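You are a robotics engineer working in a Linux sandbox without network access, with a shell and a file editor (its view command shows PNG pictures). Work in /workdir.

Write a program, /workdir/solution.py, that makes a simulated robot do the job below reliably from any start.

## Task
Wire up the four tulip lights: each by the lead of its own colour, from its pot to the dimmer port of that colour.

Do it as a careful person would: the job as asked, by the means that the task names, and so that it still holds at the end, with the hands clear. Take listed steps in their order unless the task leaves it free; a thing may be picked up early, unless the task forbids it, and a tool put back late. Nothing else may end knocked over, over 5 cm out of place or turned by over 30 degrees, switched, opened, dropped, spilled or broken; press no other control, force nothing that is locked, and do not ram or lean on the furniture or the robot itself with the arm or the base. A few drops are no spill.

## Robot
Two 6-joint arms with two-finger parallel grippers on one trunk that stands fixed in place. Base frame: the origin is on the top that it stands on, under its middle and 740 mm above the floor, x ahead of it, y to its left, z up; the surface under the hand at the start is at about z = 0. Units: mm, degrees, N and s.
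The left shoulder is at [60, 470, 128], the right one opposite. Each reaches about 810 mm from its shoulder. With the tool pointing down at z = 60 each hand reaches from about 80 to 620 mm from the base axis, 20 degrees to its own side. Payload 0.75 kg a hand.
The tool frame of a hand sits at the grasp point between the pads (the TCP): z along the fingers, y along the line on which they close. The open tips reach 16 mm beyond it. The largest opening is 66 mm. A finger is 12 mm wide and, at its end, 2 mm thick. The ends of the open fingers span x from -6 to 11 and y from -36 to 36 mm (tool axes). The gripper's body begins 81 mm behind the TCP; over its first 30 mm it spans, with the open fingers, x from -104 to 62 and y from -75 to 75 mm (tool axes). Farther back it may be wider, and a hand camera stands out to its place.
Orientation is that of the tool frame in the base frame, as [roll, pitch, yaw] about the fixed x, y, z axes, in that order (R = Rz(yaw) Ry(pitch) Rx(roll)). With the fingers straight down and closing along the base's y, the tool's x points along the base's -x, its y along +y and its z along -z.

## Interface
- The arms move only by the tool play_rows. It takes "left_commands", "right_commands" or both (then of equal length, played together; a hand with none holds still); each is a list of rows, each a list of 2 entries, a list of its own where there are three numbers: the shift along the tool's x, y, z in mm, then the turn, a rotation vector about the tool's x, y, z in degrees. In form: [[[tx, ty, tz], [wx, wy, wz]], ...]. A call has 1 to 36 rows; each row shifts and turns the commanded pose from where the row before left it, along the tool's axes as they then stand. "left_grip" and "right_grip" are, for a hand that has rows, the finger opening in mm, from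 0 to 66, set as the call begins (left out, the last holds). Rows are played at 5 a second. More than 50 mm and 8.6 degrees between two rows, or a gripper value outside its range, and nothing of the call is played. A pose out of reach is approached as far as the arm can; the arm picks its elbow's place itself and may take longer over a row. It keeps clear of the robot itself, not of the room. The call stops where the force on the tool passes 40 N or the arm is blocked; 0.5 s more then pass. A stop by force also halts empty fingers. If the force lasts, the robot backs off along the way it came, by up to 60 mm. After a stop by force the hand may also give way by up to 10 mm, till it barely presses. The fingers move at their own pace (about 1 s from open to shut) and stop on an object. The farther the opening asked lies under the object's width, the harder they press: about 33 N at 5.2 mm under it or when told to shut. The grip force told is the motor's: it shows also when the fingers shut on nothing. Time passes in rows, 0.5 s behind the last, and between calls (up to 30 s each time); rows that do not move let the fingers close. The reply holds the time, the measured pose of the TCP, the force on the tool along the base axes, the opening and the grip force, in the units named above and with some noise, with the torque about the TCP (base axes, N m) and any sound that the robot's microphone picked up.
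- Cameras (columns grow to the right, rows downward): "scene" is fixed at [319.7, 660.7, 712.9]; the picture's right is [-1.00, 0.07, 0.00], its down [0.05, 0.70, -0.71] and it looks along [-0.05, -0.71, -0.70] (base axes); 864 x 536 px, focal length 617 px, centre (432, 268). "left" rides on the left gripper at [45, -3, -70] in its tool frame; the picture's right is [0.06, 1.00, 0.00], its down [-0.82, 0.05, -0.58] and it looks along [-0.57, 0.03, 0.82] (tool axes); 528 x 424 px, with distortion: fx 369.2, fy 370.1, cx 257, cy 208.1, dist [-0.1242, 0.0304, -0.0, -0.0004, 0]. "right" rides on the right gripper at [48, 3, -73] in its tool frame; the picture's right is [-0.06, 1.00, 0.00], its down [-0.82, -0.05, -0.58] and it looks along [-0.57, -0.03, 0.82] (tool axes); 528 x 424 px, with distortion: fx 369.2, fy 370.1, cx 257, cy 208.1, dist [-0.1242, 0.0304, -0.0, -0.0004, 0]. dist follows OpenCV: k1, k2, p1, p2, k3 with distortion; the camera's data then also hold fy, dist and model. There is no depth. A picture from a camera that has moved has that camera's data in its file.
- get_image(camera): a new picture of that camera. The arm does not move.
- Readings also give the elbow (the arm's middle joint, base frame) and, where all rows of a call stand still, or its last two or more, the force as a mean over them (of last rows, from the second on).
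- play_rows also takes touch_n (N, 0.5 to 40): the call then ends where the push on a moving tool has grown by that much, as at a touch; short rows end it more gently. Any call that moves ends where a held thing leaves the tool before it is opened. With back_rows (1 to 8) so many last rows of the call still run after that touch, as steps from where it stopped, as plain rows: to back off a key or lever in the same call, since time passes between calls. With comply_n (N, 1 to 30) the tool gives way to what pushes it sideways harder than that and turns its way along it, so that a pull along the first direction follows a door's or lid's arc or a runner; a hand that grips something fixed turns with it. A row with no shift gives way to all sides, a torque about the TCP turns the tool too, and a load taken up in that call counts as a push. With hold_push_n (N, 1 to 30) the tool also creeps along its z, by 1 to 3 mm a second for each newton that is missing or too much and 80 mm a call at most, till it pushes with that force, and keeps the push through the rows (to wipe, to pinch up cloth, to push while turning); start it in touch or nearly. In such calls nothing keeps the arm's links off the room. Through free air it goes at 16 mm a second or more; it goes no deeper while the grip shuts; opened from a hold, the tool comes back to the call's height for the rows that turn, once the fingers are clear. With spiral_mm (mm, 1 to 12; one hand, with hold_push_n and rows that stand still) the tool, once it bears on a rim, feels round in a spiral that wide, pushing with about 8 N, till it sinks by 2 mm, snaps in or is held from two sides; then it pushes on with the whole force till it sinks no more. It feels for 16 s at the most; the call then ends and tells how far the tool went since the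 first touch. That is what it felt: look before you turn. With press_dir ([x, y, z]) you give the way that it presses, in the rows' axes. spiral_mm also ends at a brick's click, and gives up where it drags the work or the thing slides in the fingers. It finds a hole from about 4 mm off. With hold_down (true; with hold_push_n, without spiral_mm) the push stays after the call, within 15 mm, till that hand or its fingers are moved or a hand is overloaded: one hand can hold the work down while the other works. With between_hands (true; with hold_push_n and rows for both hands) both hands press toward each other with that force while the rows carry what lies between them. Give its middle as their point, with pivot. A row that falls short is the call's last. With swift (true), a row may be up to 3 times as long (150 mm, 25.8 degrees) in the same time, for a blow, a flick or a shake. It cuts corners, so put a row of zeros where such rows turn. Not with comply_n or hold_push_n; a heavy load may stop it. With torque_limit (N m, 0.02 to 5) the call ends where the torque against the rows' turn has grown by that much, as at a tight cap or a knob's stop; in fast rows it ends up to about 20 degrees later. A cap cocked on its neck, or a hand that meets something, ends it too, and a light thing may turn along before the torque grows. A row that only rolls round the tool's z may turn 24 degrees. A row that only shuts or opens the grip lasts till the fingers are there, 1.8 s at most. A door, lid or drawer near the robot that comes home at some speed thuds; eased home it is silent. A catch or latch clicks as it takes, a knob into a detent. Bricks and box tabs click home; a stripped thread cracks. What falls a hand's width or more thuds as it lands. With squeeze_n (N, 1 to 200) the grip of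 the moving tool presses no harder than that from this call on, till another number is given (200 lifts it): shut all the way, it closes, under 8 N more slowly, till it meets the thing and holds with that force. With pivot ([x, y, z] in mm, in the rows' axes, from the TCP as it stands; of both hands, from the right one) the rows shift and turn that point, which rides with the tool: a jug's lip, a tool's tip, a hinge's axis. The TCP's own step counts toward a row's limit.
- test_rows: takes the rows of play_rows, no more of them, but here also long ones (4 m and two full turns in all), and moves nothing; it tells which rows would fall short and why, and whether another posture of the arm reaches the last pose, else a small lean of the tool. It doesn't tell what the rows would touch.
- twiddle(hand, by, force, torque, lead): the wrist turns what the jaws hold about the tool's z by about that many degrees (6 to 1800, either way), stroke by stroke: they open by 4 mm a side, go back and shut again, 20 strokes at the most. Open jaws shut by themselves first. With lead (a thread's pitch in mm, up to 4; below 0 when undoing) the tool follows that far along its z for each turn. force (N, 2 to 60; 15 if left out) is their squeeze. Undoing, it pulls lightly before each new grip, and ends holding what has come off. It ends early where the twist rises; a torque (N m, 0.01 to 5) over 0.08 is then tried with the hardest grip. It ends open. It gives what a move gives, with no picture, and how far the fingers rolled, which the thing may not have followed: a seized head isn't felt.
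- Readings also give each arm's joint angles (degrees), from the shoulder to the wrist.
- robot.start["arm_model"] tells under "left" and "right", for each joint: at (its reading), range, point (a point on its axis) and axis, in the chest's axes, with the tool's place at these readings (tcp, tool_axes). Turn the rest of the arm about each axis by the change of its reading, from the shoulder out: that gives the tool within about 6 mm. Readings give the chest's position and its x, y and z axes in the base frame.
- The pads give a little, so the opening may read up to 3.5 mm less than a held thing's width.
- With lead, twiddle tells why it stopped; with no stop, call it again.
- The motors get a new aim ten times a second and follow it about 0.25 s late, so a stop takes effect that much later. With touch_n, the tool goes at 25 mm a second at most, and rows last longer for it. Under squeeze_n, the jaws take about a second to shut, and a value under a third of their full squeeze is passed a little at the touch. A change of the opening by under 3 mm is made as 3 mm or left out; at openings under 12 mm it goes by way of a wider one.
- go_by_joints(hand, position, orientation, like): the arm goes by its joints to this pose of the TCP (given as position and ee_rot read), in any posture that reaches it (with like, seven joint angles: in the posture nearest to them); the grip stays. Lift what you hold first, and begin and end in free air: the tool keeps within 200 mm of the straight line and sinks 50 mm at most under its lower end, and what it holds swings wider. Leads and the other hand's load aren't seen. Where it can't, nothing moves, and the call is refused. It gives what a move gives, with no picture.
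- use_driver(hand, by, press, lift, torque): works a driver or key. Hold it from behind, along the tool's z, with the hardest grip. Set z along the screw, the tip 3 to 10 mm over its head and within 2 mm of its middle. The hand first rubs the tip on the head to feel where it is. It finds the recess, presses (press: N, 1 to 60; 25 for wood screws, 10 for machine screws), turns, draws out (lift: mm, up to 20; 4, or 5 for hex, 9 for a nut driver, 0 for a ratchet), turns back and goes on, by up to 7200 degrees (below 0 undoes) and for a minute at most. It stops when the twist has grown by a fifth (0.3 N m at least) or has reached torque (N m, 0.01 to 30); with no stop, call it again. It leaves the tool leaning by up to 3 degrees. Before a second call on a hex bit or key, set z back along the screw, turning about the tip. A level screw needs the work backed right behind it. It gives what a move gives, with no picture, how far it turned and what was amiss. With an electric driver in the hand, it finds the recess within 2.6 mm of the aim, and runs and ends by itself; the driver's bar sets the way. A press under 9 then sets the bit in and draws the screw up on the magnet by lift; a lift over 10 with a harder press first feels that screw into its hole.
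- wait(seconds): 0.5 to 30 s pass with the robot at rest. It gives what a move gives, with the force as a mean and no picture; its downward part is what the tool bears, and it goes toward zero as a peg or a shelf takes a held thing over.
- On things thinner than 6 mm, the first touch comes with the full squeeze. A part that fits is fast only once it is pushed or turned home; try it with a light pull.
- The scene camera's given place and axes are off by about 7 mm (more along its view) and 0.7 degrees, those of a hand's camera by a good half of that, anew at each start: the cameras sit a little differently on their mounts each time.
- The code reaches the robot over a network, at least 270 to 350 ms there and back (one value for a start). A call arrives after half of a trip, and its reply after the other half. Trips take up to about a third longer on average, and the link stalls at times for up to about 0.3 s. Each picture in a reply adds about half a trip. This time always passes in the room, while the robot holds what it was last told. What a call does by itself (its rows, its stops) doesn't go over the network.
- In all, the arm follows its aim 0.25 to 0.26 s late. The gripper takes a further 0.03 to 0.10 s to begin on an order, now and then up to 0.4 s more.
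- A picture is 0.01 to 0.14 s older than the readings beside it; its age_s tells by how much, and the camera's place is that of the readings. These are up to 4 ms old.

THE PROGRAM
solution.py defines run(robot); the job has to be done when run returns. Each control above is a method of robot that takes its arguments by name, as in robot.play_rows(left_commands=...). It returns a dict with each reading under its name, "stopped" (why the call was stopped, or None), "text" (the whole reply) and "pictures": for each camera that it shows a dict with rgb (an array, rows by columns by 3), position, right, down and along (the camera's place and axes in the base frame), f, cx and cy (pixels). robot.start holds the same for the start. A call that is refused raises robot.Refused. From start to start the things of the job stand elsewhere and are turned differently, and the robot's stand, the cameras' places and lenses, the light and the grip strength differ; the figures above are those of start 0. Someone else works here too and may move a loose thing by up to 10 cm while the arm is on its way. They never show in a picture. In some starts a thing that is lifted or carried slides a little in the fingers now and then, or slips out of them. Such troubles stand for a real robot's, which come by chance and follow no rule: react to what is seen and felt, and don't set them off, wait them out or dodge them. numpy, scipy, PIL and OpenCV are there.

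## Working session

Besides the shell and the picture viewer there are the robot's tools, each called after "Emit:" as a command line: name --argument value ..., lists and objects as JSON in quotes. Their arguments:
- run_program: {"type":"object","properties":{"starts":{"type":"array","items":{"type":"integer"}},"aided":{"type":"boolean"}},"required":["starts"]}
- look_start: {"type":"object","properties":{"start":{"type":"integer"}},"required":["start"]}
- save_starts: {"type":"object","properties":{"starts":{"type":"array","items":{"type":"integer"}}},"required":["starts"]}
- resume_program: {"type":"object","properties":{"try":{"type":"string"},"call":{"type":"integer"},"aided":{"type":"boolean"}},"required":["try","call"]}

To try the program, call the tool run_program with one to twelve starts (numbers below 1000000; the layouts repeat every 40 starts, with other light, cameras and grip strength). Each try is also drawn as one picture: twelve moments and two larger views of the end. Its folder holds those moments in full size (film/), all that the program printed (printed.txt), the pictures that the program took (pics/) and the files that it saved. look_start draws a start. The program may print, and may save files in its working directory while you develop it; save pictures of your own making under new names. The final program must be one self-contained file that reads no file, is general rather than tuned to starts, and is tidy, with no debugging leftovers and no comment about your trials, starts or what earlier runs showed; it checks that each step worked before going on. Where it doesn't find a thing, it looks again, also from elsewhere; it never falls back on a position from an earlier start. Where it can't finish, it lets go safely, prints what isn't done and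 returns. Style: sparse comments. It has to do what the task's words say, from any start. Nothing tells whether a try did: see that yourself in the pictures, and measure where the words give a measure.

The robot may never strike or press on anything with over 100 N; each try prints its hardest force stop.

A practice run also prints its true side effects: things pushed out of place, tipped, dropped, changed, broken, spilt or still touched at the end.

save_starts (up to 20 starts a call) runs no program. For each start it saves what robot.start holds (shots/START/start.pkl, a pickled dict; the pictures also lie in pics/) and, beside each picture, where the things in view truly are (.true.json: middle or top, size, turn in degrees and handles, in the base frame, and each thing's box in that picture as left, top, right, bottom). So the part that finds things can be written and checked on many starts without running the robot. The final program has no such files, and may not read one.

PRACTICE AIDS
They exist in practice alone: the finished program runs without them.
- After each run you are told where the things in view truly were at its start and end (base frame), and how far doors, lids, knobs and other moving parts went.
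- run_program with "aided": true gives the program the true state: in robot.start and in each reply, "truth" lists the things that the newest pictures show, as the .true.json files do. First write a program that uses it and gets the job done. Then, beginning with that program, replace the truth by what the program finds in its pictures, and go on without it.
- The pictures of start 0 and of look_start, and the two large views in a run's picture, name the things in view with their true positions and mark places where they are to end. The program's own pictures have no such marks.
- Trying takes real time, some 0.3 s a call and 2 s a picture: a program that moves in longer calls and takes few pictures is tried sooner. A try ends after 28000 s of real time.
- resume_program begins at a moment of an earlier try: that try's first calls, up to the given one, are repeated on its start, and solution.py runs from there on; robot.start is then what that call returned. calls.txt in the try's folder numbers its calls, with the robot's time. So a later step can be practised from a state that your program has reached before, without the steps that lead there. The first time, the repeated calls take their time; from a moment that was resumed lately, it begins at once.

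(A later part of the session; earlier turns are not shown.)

```bash
cd /workdir && wc -l src/*.py && cat src/a_geometry.py src/b_vision.py
```

```text
  115 src/a_geometry.py
  363 src/b_vision.py
  247 src/c_arm.py
   76 src/d_row.py
  698 src/e_job.py
 1499 total
"""Wires each tulip light's pot to the dimmer port of its colour.

All places are in the row frame: the base axes, with the origin on the table under the middle
of the dimmer's front. The sockets face -x. Units are mm and degrees.
"""
import itertools
from contextlib import suppress
from functools import cache
from typing import NamedTuple

import cv2
import numpy as np
from scipy import ndimage
from scipy.optimize import least_squares
from scipy.spatial.transform import Rotation

COLOURS = ('red', 'yellow', 'blue', 'white')
X, Y, Z = np.eye(3)

SOCKETS = np.array([[0, y, 45.] for y in (250, 155, 63, 21, -21, -63, -155, -250)])
POTS, PORTS = (0, 1, 6, 7), (2, 3, 4, 5)
HOLE_RADIUS = 3.7
FLOWER = np.array([70., 0, 217])

# A plug's rings as (place along its axis from the middle of its body, radius).
BODY = ((-14.5, 6.1), (-13.6, 6.9), (13.6, 6.9), (14.5, 6.1))
BOOT = ((-24.5, 2.7), (-14.5, 4.))
BOOT_MIDDLE = -19.5
SHOULDER, PIN_END = 14.5, 23.5
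# A plug's middle lies this high on the table, and this far out when it is home.
LYING, SEATED = 7., -13.2
CORD = 360.
HEADINGS = np.arange(0., 360, 10)

# The edge that ends a finger, in the tool frame.
FINGER_END = np.array([4., 0, 16.5])
FINGER_HALF_WIDTH = 5.
RUN_UP = 58.
OPEN, AJAR, NARROW, GRIPPED, SHUT = 66., 22., 17., 12.5, 2.
# The hand from the fingers' ends on: tapering slices of the fingers, then boxes (x, z, half sizes).
SLICES = (0, 6, 14, 25, 40, 65, 97)
HAND = [(0, -160, 38, 75, 65), (-72, -124, 36, 22, 27), (46, -95, 16, 18, 20)]


def turn(vector):
    """Rotation matrices for rotation vectors in degrees."""
    w = np.radians(np.asarray(vector, float))
    angle = np.sqrt((w*w).sum(-1))[..., None, None] + 1e-12
    k = np.zeros(w.shape + (3,))
    k[..., 0, 1], k[..., 0, 2], k[..., 1, 2] = -w[..., 2], w[..., 1], -w[..., 0]
    k = (k - np.swapaxes(k, -1, -2))/angle
    return np.eye(3) + np.sin(angle)*k + (1 - np.cos(angle))*(k @ k)


def turn_vector(matrix):
    return Rotation.from_matrix(matrix).as_rotvec(degrees=True)


def attitude(heading, tilt, lean=0.):
    """Tool axes with the fingers tilted toward the heading and the hand leaning about it."""
    return turn(Z*heading) @ turn(X*lean) @ turn(-Y*tilt) @ np.diag([-1., 1, -1])


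def heading_of(axes):
    return np.degrees(np.arctan2(-axes[0, 1], axes[1, 1]))


def direction(heading, rise=0.):
    return turn(Z*heading) @ turn(-Y*rise) @ X


def unit(v):
    return v/np.linalg.norm(v, axis=-1, keepdims=True)


def wrap(angle):
    return (angle + 180) % 360 - 180


class Chain:
    """Nominal kinematics of one arm, in the base frame."""
    JOINTS = [0, 1, 3, 4, 5, 6]

    def __init__(self, model, chest):
        self.at = np.array(model['at'])[self.JOINTS]
        self.range = np.array(model['range'])[self.JOINTS]
        self.points = np.array(model['point'])[self.JOINTS] + chest
        self.axes = unit(np.array(model['axis'])[self.JOINTS])
        self.tcp = np.array(model['tcp']) + chest
        self.tool = Rotation.from_matrix(np.array(model['tool_axes']).T).as_matrix()

    def forward(self, q):
        """Tool place and axes, then the joints' points and axes, for one or many postures."""
        steps = turn(self.axes*(q - self.at)[..., None])
        R = np.broadcast_to(np.eye(3), q.shape[:-1] + (3, 3))
        shift, points, axes = 0, [], []
        for i in range(6):
            points.append(R @ self.points[i] + shift)
            axes.append(R @ self.axes[i])
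            R = R @ steps[..., i, :, :]
            shift = points[-1] - R @ self.points[i]
        return R @ self.tcp + shift, R @ self.tool, np.stack(points, -2), np.stack(axes, -2)

    def inverse(self, p, R, q):
        """The posture near q that gives this tool pose, or None."""
        for _ in range(40):
            here, axes_here, points, axes = self.forward(q)
            miss = np.r_[(p - here)/5, turn_vector(R @ axes_here.T)]
            if np.abs(miss).max() < 1e-3:
                return q
            J = np.vstack([np.radians(np.cross(axes, here - points).T)/5, axes.T])
            step = np.linalg.solve(J.T @ J + 1e-5*np.eye(6), J.T @ miss)
            q = q + step*min(1, 20/np.abs(step).max())
        return None


class View:
    """A hand camera's picture, balanced so that the table is white, and the camera's pose."""

    def __init__(self, picture):
        self.focal = np.array([picture['f'], picture.get('fy', picture['f'])])
        self.centre = np.array([picture['cx'], picture['cy']])
        self.dist = np.array(picture.get('dist', np.zeros(5)), float)
        self.position, self.axes = np.zeros(3), np.eye(3)
        rgb = picture['rgb'].astype(np.float32)
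        few = cv2.GaussianBlur(rgb, (0, 0), 2)[::4, ::4].reshape(-1, 3)
        top = few.max(1)
        pale = np.ptp(few, axis=1) <= max(.25, np.percentile(np.ptp(few, axis=1)/(top + 1), 10))*(top + 1)
        pale &= top >= np.percentile(top[pale], 80)
        self.rgb = cv2.GaussianBlur(rgb/np.maximum(np.median(few[pale], axis=0), 1), (0, 0), .7)
        hue, sat, self.value = cv2.split(cv2.cvtColor(self.rgb, cv2.COLOR_RGB2HSV))
        chroma = sat*self.value
        self.masks = {
            'red': ((hue > 335) | (hue < 6)) & (sat > .4) & (chroma > .12),
            'yellow': (hue > 36) & (hue < 68) & (sat > .4) & (chroma > .15),
            'blue': (hue > 203) & (hue < 248) & (sat > .34) & (chroma > .11),
            'white': (sat < .22) & (self.value > .48),
            'clay': (hue > 8) & (hue < 32) & (sat > .36) & (chroma > .09),
            'dark': (self.value < .36) & (chroma < .12)}
        # For each colour, the other leads, which may lie across its plugs.
        self.foreign = {colour: ndimage.binary_dilation(
            np.any([self.masks[c] for c in COLOURS if c not in (colour, 'white')], 0), iterations=2) for colour in COLOURS}

    def channel(self, colour):
        """A picture that is high on things of this colour."""
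        r, g, b = cv2.split(self.rgb)
        return {'red': r - g, 'clay': r - b, 'yellow': (r + g)/2 - b, 'blue': b - r,
                'white': np.minimum(r, b), 'dark': -self.value}[colour]

    def pixels(self, local):
        a = local[..., :2]/np.maximum(local[..., 2:], 1)
        r2 = np.minimum((a*a).sum(-1, keepdims=True), 2)
        return a*(1 + self.dist[0]*r2 + self.dist[1]*r2*r2)*self.focal + self.centre

    def project(self, points):
        return self.pixels((points - self.position) @ self.axes)

    def local_ray(self, uv):
        seen = a = (np.asarray(uv, float) - self.centre)/self.focal
        for _ in range(8):
            r2 = (a*a).sum(-1, keepdims=True)
            a = seen/(1 + self.dist[0]*r2 + self.dist[1]*r2*r2)
        return np.concatenate([a, np.ones(a.shape[:-1] + (1,))], -1)

    def meet(self, uv, axis, level):
        """Where a pixel's ray crosses the plane on which that coordinate has this level."""
        ray = self.axes @ self.local_ray(uv)
        return self.position + ray*(level - self.position[axis])/ray[axis]


def sample(image, uv, outside=0.):
    uv = np.asarray(uv, np.float32)
    flat = uv.reshape(-1, uv.shape[-2], 2) if uv.ndim > 1 else uv.reshape(1, 1, 2)
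    values = cv2.remap(np.asarray(image, np.float32), flat, None, cv2.INTER_LINEAR, borderValue=outside)
    return values.reshape(uv.shape[:-1])


def share(mask, covered, uv):
    """How much of each run of pixels is in the mask, with the covered ones counting for little."""
    return sample(mask & ~covered, uv).mean(-1)/(1 - .8*sample(covered, uv).mean(-1))


def find_edges(image, uv, normals, reach):
    """How far along each normal the image falls most steeply, and how steeply."""
    steps = np.arange(-reach - 1.5, reach + 1.6, .5)
    profile = sample(image, uv[:, None] + normals[:, None]*steps[:, None], np.nan)
    fall = np.nan_to_num(profile[:, :-4] - profile[:, 4:])
    steps = steps[2:-2]
    best = (fall*(1 - .4*(steps/reach)**2))[:, 1:-1].argmax(1) + 1
    a, b, c = (fall[np.arange(len(uv)), best + k] for k in (-1, 0, 1))
    return steps[best] + .5*np.clip((c - a)/np.maximum(2*(2*b - a - c), 1e-6), -1, 1), b


def find_holes(view):
    """Empty sockets as (colour around the hole, pixel, radius in pixels)."""
    holes = []
    for colour in COLOURS + ('clay',):
        contours, tree = cv2.findContours(view.masks[colour].astype(np.uint8), cv2.RETR_CCOMP,
                                          cv2.CHAIN_APPROX_NONE)
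        for contour, (_, _, _, parent) in zip(contours, tree[0] if contours else []):
            if parent < 0 or len(contour) < 10:
                continue
            centre, size, angle = cv2.fitEllipse(contour)
            area, around = cv2.contourArea(contour), cv2.contourArea(contours[parent])
            if not .4*max(size) < min(size) < 60 or abs(area/(np.prod(size)*np.pi/4) - 1) > .2:
                continue
            if colour != 'clay' and around > 40*area or around < 3*area:
                continue
            hole = hole_centre(view, colour, np.array(centre), np.array(size)/2 + 1, angle)
            if hole is not None:
                holes.append(hole)
    return holes


def hole_centre(view, colour, centre, radii, angle):
    span = int(1.6*radii.max() + 1)
    grid = np.stack(np.meshgrid(*[np.arange(-span, span + 1)]*2), -1) + centre.round()
    away = np.linalg.norm((grid - centre) @ turn(Z*angle)[:2, :2]/radii, axis=-1)
    tone = sample(view.channel(colour), grid, np.nan)
    if np.isnan(tone).any() or sample(view.value, centre) > .55:
        return None
    rim, core = np.median(tone[(away > 1.15) & (away < 1.6)]), np.median(tone[away < .6])
    if rim - core < .05:
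        return None
    weight = np.clip(((rim - tone)/(rim - core) - .15)/.7, 0, 1)*(away < 1.25)
    middle = (grid*weight[..., None]).sum((0, 1))/weight.sum()
    return colour, middle, np.sqrt(weight.sum()/np.pi*radii.max()/radii.min())


def find_mouth(view, k, colour):
    """The pixel of one socket's hole, sought where it is expected; None if it is not open to view."""
    angles = np.linspace(0, 2*np.pi, 16, endpoint=False)
    rim = view.project(SOCKETS[k] + HOLE_RADIUS*np.c_[0*angles, np.cos(angles), np.sin(angles)])
    centre, size, angle = cv2.fitEllipse(rim.astype(np.float32))
    for _ in range(4):
        hole = hole_centre(view, colour if k in PORTS else 'clay', np.array(centre), np.array(size)/2, angle)
        if hole is None:
            return None
        centre = hole[1]
    return centre if .6 < 2*hole[2]/max(size) < 1.1 else None


class Plug:
    """A plug's pose: the middle of its body and the way that its pin points."""

    def __init__(self, colour, middle, heading, rise=0., score=0.):
        self.colour, self.middle, self.heading, self.rise = colour, np.array(middle, float), wrap(heading), rise
        self.score = score

    @property
    def axis(self):
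        return direction(self.heading, self.rise)

    def along(self, distance):
        return self.middle + self.axis*distance

    def flat(self):
        return Plug(self.colour, np.r_[self.middle[:2], LYING], self.heading)

    def changed(self, change):
        """Shifted along, across and up, then turned and raised."""
        return Plug(self.colour, self.middle + turn(Z*self.heading) @ change[:3],
                    self.heading + change[3], self.rise + change[4], self.score)

    def seen_from(self, p, R):
        axis = self.axis @ R
        return Held(self.colour, (self.middle - p) @ R, np.degrees(np.arctan2(axis[2], -axis[0])))

    def place(self, points):
        return points @ (turn(Z*self.heading) @ turn(-Y*self.rise)).T + self.middle

    def outline(self, view, part, count):
        """Points of the plug on a part's silhouette, outward normals in the picture, the silhouette."""
        angles = np.linspace(0, 2*np.pi, 48, endpoint=False)
        ring = np.c_[0*angles, np.cos(angles), np.sin(angles)]
        points = np.vstack([X*at + ring*radius for at, radius in part])
        uv = view.project(self.place(points)).astype(np.float32)
        order = cv2.convexHull(uv, returnPoints=False)[:, 0]
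        order = np.r_[order, order[0]]
        sides = np.diff(uv[order], axis=0)
        length = np.r_[0, np.cumsum(np.linalg.norm(sides, axis=1))]
        at = (np.arange(count) + .5)/count*length[-1]
        normals = unit(sides[np.searchsorted(length, at) - 1] @ [[0, -1.], [1, 0]])
        return np.stack([np.interp(at, length, c) for c in points[order].T], 1), normals, uv[order]


class Held(NamedTuple):
    """A plug in the fingers: its middle along the tool's axes, and the tool's tilt at which it lies level."""
    colour: str
    middle: np.ndarray
    tilt: float

    def placed(self, p, R):
        axis = R @ turn(Y*self.tilt) @ -X
        return Plug(self.colour, p + R @ self.middle, np.degrees(np.arctan2(axis[1], axis[0])),
                    np.degrees(np.arcsin(axis[2])))

    def carried(self, middle, heading=0., lean=0.):
        """The pose of the fingers' ends that holds the plug level with its middle there."""
        R = attitude(heading, self.tilt, lean)
        return middle - R @ self.middle, R


def grasp(colour, tilt, forward):
    """A plug as held by fingers that end this far forward of its middle and halfway below it."""
    return Held(colour, np.array([-forward, 0, LYING/2]) @ attitude(0, tilt), tilt)


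def inside(polygon, uv, margin=0.):
    return np.array([cv2.pointPolygonTest(polygon, (float(u), float(v)), True) > -margin for u, v in uv])


def plug_edges(view, plug, hidden, reach):
    """For each visible outline point: the point, its normal, the edge found, a weight, its part."""
    parts = [plug.outline(view, BODY, 72), plug.outline(view, BOOT, 36)]
    boot_in_front = (view.position - plug.along(-SHOULDER)) @ plug.axis < 0
    found = []
    for k, (points, normals, _) in enumerate(parts):
        uv = view.project(plug.place(points))
        keep = sample(hidden, uv, 1.) < .5
        if k == (0 if boot_in_front else 1):
            keep &= ~inside(parts[1 - k][2], uv, 2)
        offset, strength = find_edges(view.channel('dark' if k else plug.colour), uv, normals, reach)
        weight = np.clip(strength/(.04 if plug.colour == 'white' and not k else .08) - .3, 0, 1)
        found.append([a[keep] for a in (points, normals, uv + normals*offset[:, None], weight, np.full(len(uv), k))])
    return [np.concatenate(a) for a in zip(*found)]


def fit_plug(view, guess, spread, hidden, reach=3.):
    """Fits a plug's outline to the picture; spread is how far each of its five measures may be off."""
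    scale = view.focal[0]/np.linalg.norm(guess.middle - view.position)
    change, foreign = np.zeros(5), view.foreign[guess.colour]
    hidden = hidden | foreign
    for mm in (reach, reach, .6*reach, 1., .7):
        points, normals, edges, weight, part = plug_edges(view, guess.changed(change), hidden, max(2., mm*scale))
        if len(points) < 30:
            return guess.changed(change*0)

        def miss(c):
            return ((view.project(guess.changed(c).place(points)) - edges)*normals).sum(1)

        for _ in range(3):
            error = miss(change)
            J = np.stack([(miss(change + d*.05) - error)/.05 for d in np.eye(5)], 1)
            w = .3*weight/(1 + (error/max(.7, .25*mm*scale))**2)
            prior = 1/np.square(spread)
            change = change - np.linalg.solve(J.T @ (J*w[:, None]) + np.diag(prior), J.T @ (w*error) + prior*change)
    plug = guess.changed(change)
    good = weight*(np.abs(miss(change)) < max(1., .4*scale))
    agree = [good[part == k].sum()/max((part == k).sum(), least) for k, least in ((0, 40), (1, 16))]
    line = np.linspace(0, 1, 8)[:, None]
    body = share(view.masks[plug.colour], foreign, view.project(plug.along(-8 + 18*line) + 4*Z))
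    boot = share(view.masks['dark'], foreign, view.project(plug.along(-22 + 4*line) + Z))
    plug.score = float(np.sqrt(agree[0]*agree[1])*min(1, body + .35)*min(1, boot + .35))
    return plug


def strip(view, boots, along, across):
    """Pixels of strips fixed to a lying plug, for each place of its boot and each tenth degree of heading."""
    a, b = np.meshgrid(np.arange(along[0], along[1] + .1, 2.) - BOOT_MIDDLE, across)
    points = np.c_[a.ravel(), b.ravel(), 0*a.ravel()] @ np.swapaxes(turn(HEADINGS[:, None]*Z), 1, 2)
    return view.project(boots[:, None, None] + points)


def find_boots(view, dark):
    """Small dark spots on the table."""
    reach = 1.7*view.position[2]
    xs = np.arange(max(view.position[0] - reach, -460), min(view.position[0] + reach + 60, 10))
    x, y = np.meshgrid(xs, view.position[1] + np.arange(-reach, reach), indexing='ij')
    if len(xs) < 20:
        return np.zeros((0, 3))
    table = np.dstack([x, y, np.full(x.shape, 7.)])
    seen = sample(dark, view.project(table))
    spot = cv2.GaussianBlur(seen, (0, 0), 2.2) - cv2.GaussianBlur(seen, (0, 0), 8)
    peaks = (spot > .22) & (spot >= cv2.dilate(spot, np.ones((7, 7))))
    return table[peaks][np.argsort(-spot[peaks])[:60]]


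def guess_plugs(view, hidden):
    """Rough poses of what may be lying plugs: a boot with a body of one colour before it."""
    dark = view.masks['dark'] & ~hidden
    boots = find_boots(view, dark)
    if not len(boots):
        return
    boots = (boots[:, None] + [[0, 0, 0], [2, 0, 0], [-2, 0, 0], [0, 2, 0], [0, -2, 0]]).reshape(-1, 3)
    body = strip(view, boots, (-11, 11), (-5, -2, 2, 5))
    flanks = strip(view, boots, (-9, 9), (-11, 11))
    boot = (sample(dark, strip(view, boots, (-24, -17), (-2, 0, 2))).mean(-1)
            - sample(dark, strip(view, boots, (-26, -18), (-9, 9))).mean(-1))
    for colour in COLOURS:
        filled = share(view.masks[colour] & ~hidden, view.foreign[colour], body)
        if colour == 'white':
            slope = cv2.GaussianBlur(np.hypot(*np.gradient(view.channel(colour))), (0, 0), 1.5)
            sides = [np.median(sample(slope, strip(view, boots, (-11, 11), [y])), -1) for y in (-7, 7)]
            filled = filled**2*(.3 + .7*np.tanh(40*np.sqrt(sides[0]*sides[1])))
        else:
            filled -= .7*sample(view.masks[colour], flanks).mean(-1)
        score = np.maximum(filled, 0)*boot
        for _ in range(20 if colour == 'white' else 8):
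            i, k = np.unravel_index(score.argmax(), score.shape)
            if score[i, k] < .2:
                break
            score[np.ix_(np.linalg.norm(boots - boots[i], axis=1) < 6, np.abs(wrap(HEADINGS - HEADINGS[k])) < 15)] = 0
            yield Plug(colour, boots[i] - BOOT_MIDDLE*direction(HEADINGS[k]), HEADINGS[k])


def fit_lying(view, guess, hidden):
    """Fits a plug that lies flat or, failing that, with one end propped up on a cord."""
    best = flat = fit_plug(view, guess, (5, 5, .6, 12, 2), hidden)
    if .08 < flat.score < .75:
        ray = flat.middle - view.position
        for rise in -10, -20, 12:
            middle = flat.middle + ray/ray[2]*(LYING + abs(rise)/5 - flat.middle[2])
            plug = fit_plug(view, Plug(flat.colour, middle, flat.heading, rise), (5, 5, .6, 12, 3), hidden)
            if plug.score > max(best.score, flat.score + .1, .6):
                best = plug
    return best


def find_plugs(view, hidden, expected=()):
    """The plugs that lie on the table in this view."""
    fits, plugs = [], []
    for guess in itertools.chain(guess_plugs(view, hidden), expected):
        if not any(fit.score > .8 and overlap(fit, guess) for fit in fits):
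            fits.append(fit_lying(view, guess, hidden))
    for plug in sorted(fits, key=lambda p: -p.score - .2*(p.colour != 'white')):
        if plug.score > .4 and not any(overlap(plug, other) for other in plugs):
            plugs.append(plug)
    return plugs


def find_held(view, expected, axes):
    """Fits the plug between the fingers, also where it has slid or tipped in them."""
    clear = np.zeros(view.value.shape, bool)
    best = fit_plug(view, expected, (3, 3, 3, 3, 8), clear)
    if best.score < .65:
        for along, down, tip in itertools.product((-7, 0, 7), (0, 4), (-24, -12, 0, 12, 24)):
            guess = expected.changed(np.array([along, 0, 0, 0, tip]))
            guess.middle += down*axes[:, 2]
            best = max(best, fit_plug(view, guess, (4, 3, 3, 3, 10), clear), key=lambda p: p.score)
    return fit_plug(view, best, (3, 3, 3, 3, 8), clear, 1.)


def overlap(a, b):
    line = np.array([[-21.], [-10], [0], [10], [19]])
    return np.linalg.norm(a.along(line)[:, None, :2] - b.along(line)[:, :2], axis=-1).min() < 6.5


def find_finger_end(view, brightest, gap, to_camera):
    """The middle between the fingers' ends in the camera's frame, or None."""
    back = np.linspace(3, 30, 12)
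    edge = np.r_[np.c_[np.linspace(-3.5, 3.5, 8), np.zeros(8)], np.c_[-FINGER_HALF_WIDTH - .165*back, -back]]
    outward = np.r_[np.tile([0, 1.], (8, 1)), np.tile([-1., 0], (12, 1))]
    points = np.vstack([np.insert(edge, 1, y, axis=1) for y in (-gap/2, gap/2)]) @ to_camera
    outward = np.tile(np.insert(outward, 1, 0, axis=1), (2, 1)) @ to_camera
    corners = np.array([[FINGER_HALF_WIDTH, y, 0] for y in (-gap/2, gap/2)]) @ to_camera
    labels, _ = ndimage.label(ndimage.binary_opening(brightest < .5, iterations=2))
    tips = []
    for half in np.array_split(np.arange(labels.shape[1]), 2):
        low = labels[-60:, half]
        if not low.any():
            return None
        v, u = np.nonzero(labels[:, half] == np.bincount(low[low > 0]).argmax())
        inner = np.abs(half[u] - view.centre[0]) < .8*view.centre[0]
        tips.append([half[u[inner][v[inner] == v[inner].min()]].mean(), v[inner].min()])
    end = least_squares(lambda e: (view.pixels(corners + e) - tips).ravel(), [0, -15, 100.]).x
    for reach in (6, 3, 2):
        uv = view.pixels(points + end)
        along = view.pixels(points + end + np.cross(outward, to_camera[1])) - uv
        normals = unit(along @ [[0, 1.], [-1, 0]])
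        normals *= np.sign(((view.pixels(points + end + outward) - uv)*normals).sum(1))[:, None]
        offset, strength = find_edges(-brightest, uv, normals, reach)
        edges = uv + normals*offset[:, None]
        fit = least_squares(lambda e: ((view.pixels(points + e) - edges)*normals).sum(1)*(strength > .08),
                            end, loss='soft_l1', f_scale=.5)
        end = fit.x
    return end if np.mean((np.abs(fit.fun) < 1) & (strength > .08)) > .7 else None
```

```bash
cd /workdir && cat src/c_arm.py src/d_row.py
```

```text
class Stopped(Exception):
    """A step could not be planned, was cut short or did not work."""


TROUBLE = (Stopped, ValueError, ArithmeticError, cv2.error)


class Arm:
    """One arm: its calibration against the row, and moves that allow for its joints' friction."""
    # Expected size of: six joint offsets, the camera's shift and turn on its mount, the row's place.
    SPREAD = np.array([.5, .4, .4, 3, 2, 3, 3, 3, 7, .35, .35, .35, 200, 200, 3])
    # N m per degree.
    STIFFNESS = np.array([3, 4.5, 5.5, 1.6, 4, 1])
    # How far each joint's aim has to lead it while it falls, and while it rises; refined with each move.
    LAG = np.array([[-.25, -1.2, -.6, -.3, -.3, -.3], [.25, .55, .55, .3, .3, .3]])

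    def __init__(self, robot, side):
        self.robot, self.side = robot, side
        self.sign = 1 if side == 'left' else -1
        self.chain = Chain(robot.start['arm_model'][side], np.array(robot.start['chest position']))
        position, axes = self.camera_reading(robot.start['pictures'][side])
        self.mount = self.chain.tool.T @ (position - self.chain.tcp), self.chain.tool.T @ axes
        self.errors, self.expected = np.zeros((2, 15))
        self.sightings = []
        self.finger_end = self.fingers = None
        self.q = self.aim = self.chain.at.copy()
        self.command = self.chain.tcp, self.chain.tool
        self.lag, self.rising = self.LAG.copy(), np.ones(6, bool)
        self.gap, self.heard = OPEN, ''

    @staticmethod
    def camera_reading(picture):
        axes = np.array([picture['right'], picture['down'], picture['along']]).T
        return np.array(picture['position']), Rotation.from_matrix(axes).as_matrix()

    @property
    def origin(self):
        return self.errors[12:]

    def mounted(self, errors):
        return self.mount[0] + self.mount[1] @ errors[6:9], self.mount[1] @ turn(errors[9:12])

    def camera(self, q, errors):
        p, R, _, _ = self.chain.forward(q + errors[:6])
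        place, axes = self.mounted(errors)
        return p + R @ place - errors[12:], R @ axes

    @property
    def tip(self):
        """The middle between the fingers' ends, in the tool frame."""
        if self.finger_end is None:
            return FINGER_END
        place, axes = self.mounted(self.errors)
        return place + axes @ self.finger_end

    def pose(self, q=None):
        """Where the fingers' ends truly are, and the tool's axes."""
        p, R, _, _ = self.chain.forward((self.q if q is None else q) + self.errors[:6])
        return p + R @ self.tip - self.origin, R

    def call(self, control, **arguments):
        try:
            reply = control(**arguments)
        except self.robot.Refused as refusal:
            raise Stopped(refusal) from None
        self.heard += str(reply.get('heard', ''))
        return reply

    def look(self):
        picture = self.call(self.robot.get_image, camera=self.side)['pictures'][self.side]
        position, axes = self.camera_reading(picture)
        R = axes @ self.mount[1].T
        q = self.chain.inverse(position - R @ self.mount[0], R, self.q)
        self.q = self.q if q is None else q
        view = View(picture)
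        view.q = self.q
        return self.locate(view)

    def locate(self, view):
        view.position, view.axes = self.camera(view.q, self.errors)
        return view

    def calibrate(self, view, matches):
        """Refits the arm's errors, with these (socket, pixel) pairs added to the earlier ones."""
        self.sightings += [(view.q, k, view.local_ray(uv)[:2]) for k, uv in matches]
        q, k, seen = map(np.array, zip(*self.sightings))

        def misses(x):
            errors = self.expected + x*self.SPREAD
            position, axes = self.camera(q, errors)
            local = np.einsum('nji,nj->ni', axes, SOCKETS[k] - position)
            miss = ((local[:, :2]/local[:, 2:] - seen)*view.focal/.5).ravel()
            miss = miss/(1 + (miss/4)**2)**.25
            if self.finger_end is None:
                return np.r_[miss, x]
            place, axes = self.mounted(errors)
            return np.r_[miss, x, (place + axes @ self.finger_end - FINGER_END)/1.5]

        fit = least_squares(misses, (self.errors - self.expected)/self.SPREAD, max_nfev=40)
        self.errors = self.expected + fit.x*self.SPREAD
        self.locate(view)

    def measure_fingers(self, views):
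        brightest = np.max([view.value for view in views], 0)
        self.fingers = ndimage.binary_dilation(brightest < .5, iterations=3)
        end = find_finger_end(views[0], brightest, self.gap, self.mount[1])
        if end is not None and np.linalg.norm(self.mount[0] + self.mount[1] @ end - FINGER_END) < 30:
            self.finger_end = end
        self.calibrate(views[0], [])

    def wrist(self, p, R):
        """From the shoulder to the wrist."""
        return p + self.origin - R @ self.tip - 200*R[:, 2] - self.chain.points[1]

    def posture(self, p, R, near=None):
        """Joint readings that put the fingers' ends at this pose, or None."""
        wrist = self.wrist(p, R)
        if np.linalg.norm(wrist) > 594:
            return None
        if near is None:
            bearing = np.degrees(np.arctan2(-self.sign*wrist[1], wrist[0]))
            near = np.array([bearing, 10, 95, 0, 65, np.clip(wrap(bearing + self.sign*heading_of(R)), -170, 170)])
        q = self.chain.inverse(p + self.origin - R @ self.tip, R, near + self.errors[:6])
        if q is None:
            return None
        room = self.room(q)
        return q - self.errors[:6] if room > 0 or room > max(-5, self.room(self.q + self.errors[:6]) - 2) else None

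    def room(self, q):
        """Degrees to spare toward the joints' limits, the wrist's singularity and the wall beside the elbow."""
        elbow = self.chain.forward(q)[2][2]
        low, high = self.chain.range.T
        return min(min(*q - low, *high - q) - 6, q[4] - 11, (elbow[1] - min(-488, self.origin[1] - 510))/3)

    def line(self, q, p, R, step):
        """Postures along a straight line from posture q, or by the joints where a line won't do."""
        here, axes = self.pose(q)
        w = turn_vector(axes.T @ R)
        count = int(max(np.linalg.norm(p - here)/step, np.linalg.norm(w)/(step/4 + 1))) + 1
        path = [q]
        for t in np.arange(1, count + 1)/count:
            path.append(self.posture(here + (p - here)*t, axes @ turn(w*t), path[-1]))
            if path[-1] is None or np.abs(path[-1] - path[-2]).max() > 20:
                goal = self.posture(p, R)
                if goal is None:
                    raise Stopped('out of reach')
                count = max(count, int(np.abs(goal - q).max()/6) + 1)
                return [q + (goal - q)*t for t in np.arange(1, count + 1)/count]
        return path[1:]

    def path(self, poses, step):
        path = [self.q]
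        for p, R in poses:
            path += self.line(path[-1], np.asarray(p, float), R, step)
        return path[1:]

    def follow(self, path, grip=None):
        """Through these postures, each joint aimed beyond them by what its friction takes."""
        anchor, aims = self.q, []
        for q in path:
            moving = np.abs(q - anchor) > .04
            self.rising = np.where(moving, q > anchor, self.rising)
            anchor = np.where(moving, q, anchor)
            aims.append(q + self.lag[self.rising*1, range(6)])
        self.play(aims, grip)
        if np.linalg.norm(self.pose()[0] - self.pose(path[-1])[0]) > 22:
            self.reset()
            raise Stopped('the hand did not get where it was sent')
        self.lag[self.rising*1, range(6)] += .7*np.clip(path[-1] - self.q, -1.2, 1.2)
        self.lag = np.clip(self.lag, -3, 3)

    def move(self, *poses, step=25.):
        """Through these poses of the fingers' ends; returns by how much the last was missed."""
        self.follow(self.path(poses, step))
        return self.pose()[0] - poses[-1][0]

    def approach(self, p, R, way, within):
        """Comes to a pose along this way, again and again until it is met squarely."""
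        for tries in range(6):
            miss = self.move((p - way, R), (p, R), step=5)
            if tries > 1 and np.linalg.norm(miss) > 6:
                raise Stopped('the hand is held off its way')
            if np.linalg.norm(np.cross(miss, unit(way))) < within*(1 + tries/5) and np.linalg.norm(miss) < 4:
                break

    def rates(self):
        """Changes of the joints' aims for a mm along x, for a mm upward and for a newton along x."""
        _, _, points, axes = self.chain.forward(self.q + self.errors[:6])
        levers = np.cross(axes, self.pose()[0] + self.origin - points)
        inverse = np.linalg.inv(np.vstack([np.radians(levers.T), axes.T]))
        return inverse[:, 0], inverse[:, 2], levers[:, 0]/1000/self.STIFFNESS

    def press(self, aims):
        """Plays aims that may well pass the robot's force limit; tells whether they were cut short."""
        try:
            self.play(aims)
        except Stopped:
            return True
        return False

    def relax(self):
        self.play([self.q + self.lag.mean(0)]*2)

    def reset(self):
        """Drops what was learnt while the hand was hindered, and any aim that it fell short of."""
        self.lag = self.LAG.copy()
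        self.anchor(self.q + self.lag.mean(0))

    def grip(self, opening):
        self.play([self.aim]*2, grip=opening)

    def play(self, aims, grip=None):
        rows, (here, axes) = [], self.command
        for p, R in zip(*self.chain.forward(np.array(aims))[:2]):
            w = turn_vector(axes.T @ R)
            count = int(max(np.linalg.norm(p - here)/45, np.linalg.norm(w)/8)) + 1
            rows += [[((p - here) @ axes @ turn(w*i/count)/count).tolist(), (w/count).tolist()] for i in range(count)]
            here, axes = p, R
        options = {} if grip is None else {self.side + '_grip': grip}
        for first in range(0, len(rows), 36):
            options[self.side + '_commands'] = rows[first:first + 36]
            reply = self.call(self.robot.play_rows, **options)
            self.read(reply)
            if 'out of reach' in reply['text']:
                self.reset()
                raise Stopped('the arm fell short')
        self.aim, self.command = aims[-1], (here, axes)

    def anchor(self, aim):
        """Names an aim in absolute terms, so that later rows count from a known pose."""
        p, R = self.chain.forward(aim)[:2]
        angles = Rotation.from_matrix(R).as_euler('xyz', degrees=True)
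        self.read(self.call(self.robot.go_by_joints, hand=self.side, position=p.tolist(),
                            orientation=angles.tolist(), like=np.insert(aim, 2, 0).tolist()))
        self.aim, self.command = aim, (p, R)

    def read(self, reply):
        self.gap = reply[self.side + '_finger_gap']
        joints = np.array(reply[self.side + '_joint angles'])[Chain.JOINTS]
        R = Rotation.from_euler('xyz', reply[self.side + '_ee_rot'], degrees=True).as_matrix()
        q = self.chain.inverse(np.array(reply[self.side + '_position']), R, joints)
        self.q = joints if q is None or np.abs(q - joints).max() > .6 else q
        if reply['stopped']:
            self.aim, self.command = self.q, self.chain.forward(self.q)[:2]
            raise Stopped(reply['stopped'])


def match_row(arm, view, holes):
    """Tells which sockets these holes are when the row's place is unknown; returns its place and the pairs."""
    if len(holes) < 3:
        return None
    places = np.array([view.meet(uv, 2, SOCKETS[0, 2]) for _, uv, _ in holes])
    in_pot = np.array([colour == 'clay' for colour, _, _ in holes])
    unlike = in_pot[:, None] != np.isin(range(8), POTS)
    found = {}
    for i, j in zip(*np.triu_indices(len(holes), 1)):
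        for a in np.flatnonzero(~unlike[i]):
            for b in np.flatnonzero(~unlike[j]):
                if a == b:
                    continue
                way = (places[i] - places[j])/(SOCKETS[a, 1] - SOCKETS[b, 1])
                if not .85 < np.linalg.norm(way) < 1.18 or unit(way)[1] < .95:
                    continue
                middle = places[i] - way*SOCKETS[a, 1]
                away = np.linalg.norm(places[:, None] - middle - way*SOCKETS[:, 1:2], axis=-1) + 99*unlike
                pairs = tuple((n, away[n].argmin()) for n in np.flatnonzero(away.min(1) < 6))
                found[pairs] = middle*[1, 1, 0]
    ranked = sorted(found, key=len, reverse=True)
    if not ranked or len(ranked[0]) < 3 or any(len(r) == len(ranked[0]) for r in ranked[1:]):
        return None
    return found[ranked[0]] + arm.origin, [(k, holes[n][1]) for n, k in ranked[0]]


def match_holes(view, holes, within):
    """Pairs holes with the sockets that are expected within so many mm of them."""
    scale = view.focal[0]/np.maximum((SOCKETS - view.position) @ view.axes[:, 2], 1)
    expected = view.project(SOCKETS)
    pairs = {}
    for colour, uv, radius in holes:
        away = np.linalg.norm(expected - uv, axis=1)/scale
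        k = int(away.argmin())
        if away[k] < within and (colour == 'clay') == (k in POTS) and .55 < radius/scale[k]/HOLE_RADIUS < 1.35:
            pairs[k] = colour, uv
    return pairs



def row_shape():
    """Balls, as (x, y, z, radius), that cover what a hand could meet on the row."""
    balls = [(45, 0, 82, 18)]
    for y, half, top in [(0, 94, 78)] + [(SOCKETS[k, 1], 34, 70) for k in POTS]:
        for across in np.linspace(y - half, y + half, half//4 + 1):
            balls += [(0, across, z, 0) for z in np.linspace(0, top, 10)]
            balls += [(x, across, top, 0) for x in range(12, 70, 12)]
    for y in SOCKETS[POTS, 1]:
        balls += [(22 + z*.2, y, z, 5) for z in range(70, 200, 8)]
        balls += [(14 + z*.3, y + s*(z - 80)*.4, z, 12) for z in range(90, 160, 10) for s in (-1, 1)]
        balls += [(FLOWER[0], y, FLOWER[2] + z, 32) for z in (-12, 18)]
    return np.array(balls, float)


def plug_shape(plug):
    return np.array([(*plug.along(at), 7 if at > -12 else 4) for at in range(-21, 12, 5)])


def cord_shape(a, b):
    """Where on the table the cord between two plugs is to be expected: in a bow behind them."""
    a_end, b_end = a.along(-24.5)[:2], b.along(-24.5)[:2]
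    depth = np.sqrt(max(2*(CORD/np.pi)**2 - np.sum((a_end - b_end)**2)/4, 0))
    angle = np.radians(np.c_[0:181:2])
    bow = depth*np.abs(np.sin(angle))**.7*unit(a.axis + b.axis + 1e-3)[:2]
    return a_end + (b_end - a_end)*(1 - np.cos(angle))/2 - bow


def clearance(balls, p, R, gap):
    """The least distance between these balls and a hand with its fingers' ends at this pose."""
    boxes = [(0, -(a + b)/2, 5 + .17*b, gap/2 + 3 + .4*b, (b - a)/2) for a, b in zip(SLICES, SLICES[1:])]
    x, z, *half = np.array(boxes + HAND).T
    balls = balls[np.linalg.norm(balls[:, :3] - p, axis=1) < 300]
    outside = np.abs(((balls[:, :3] - p) @ R)[:, None] - np.c_[x, 0*x, z]) - np.array(half).T
    return (np.linalg.norm(np.maximum(outside, 0), axis=-1) - balls[:, 3:] + np.minimum(outside.max(-1), 0)).min(initial=99)
```

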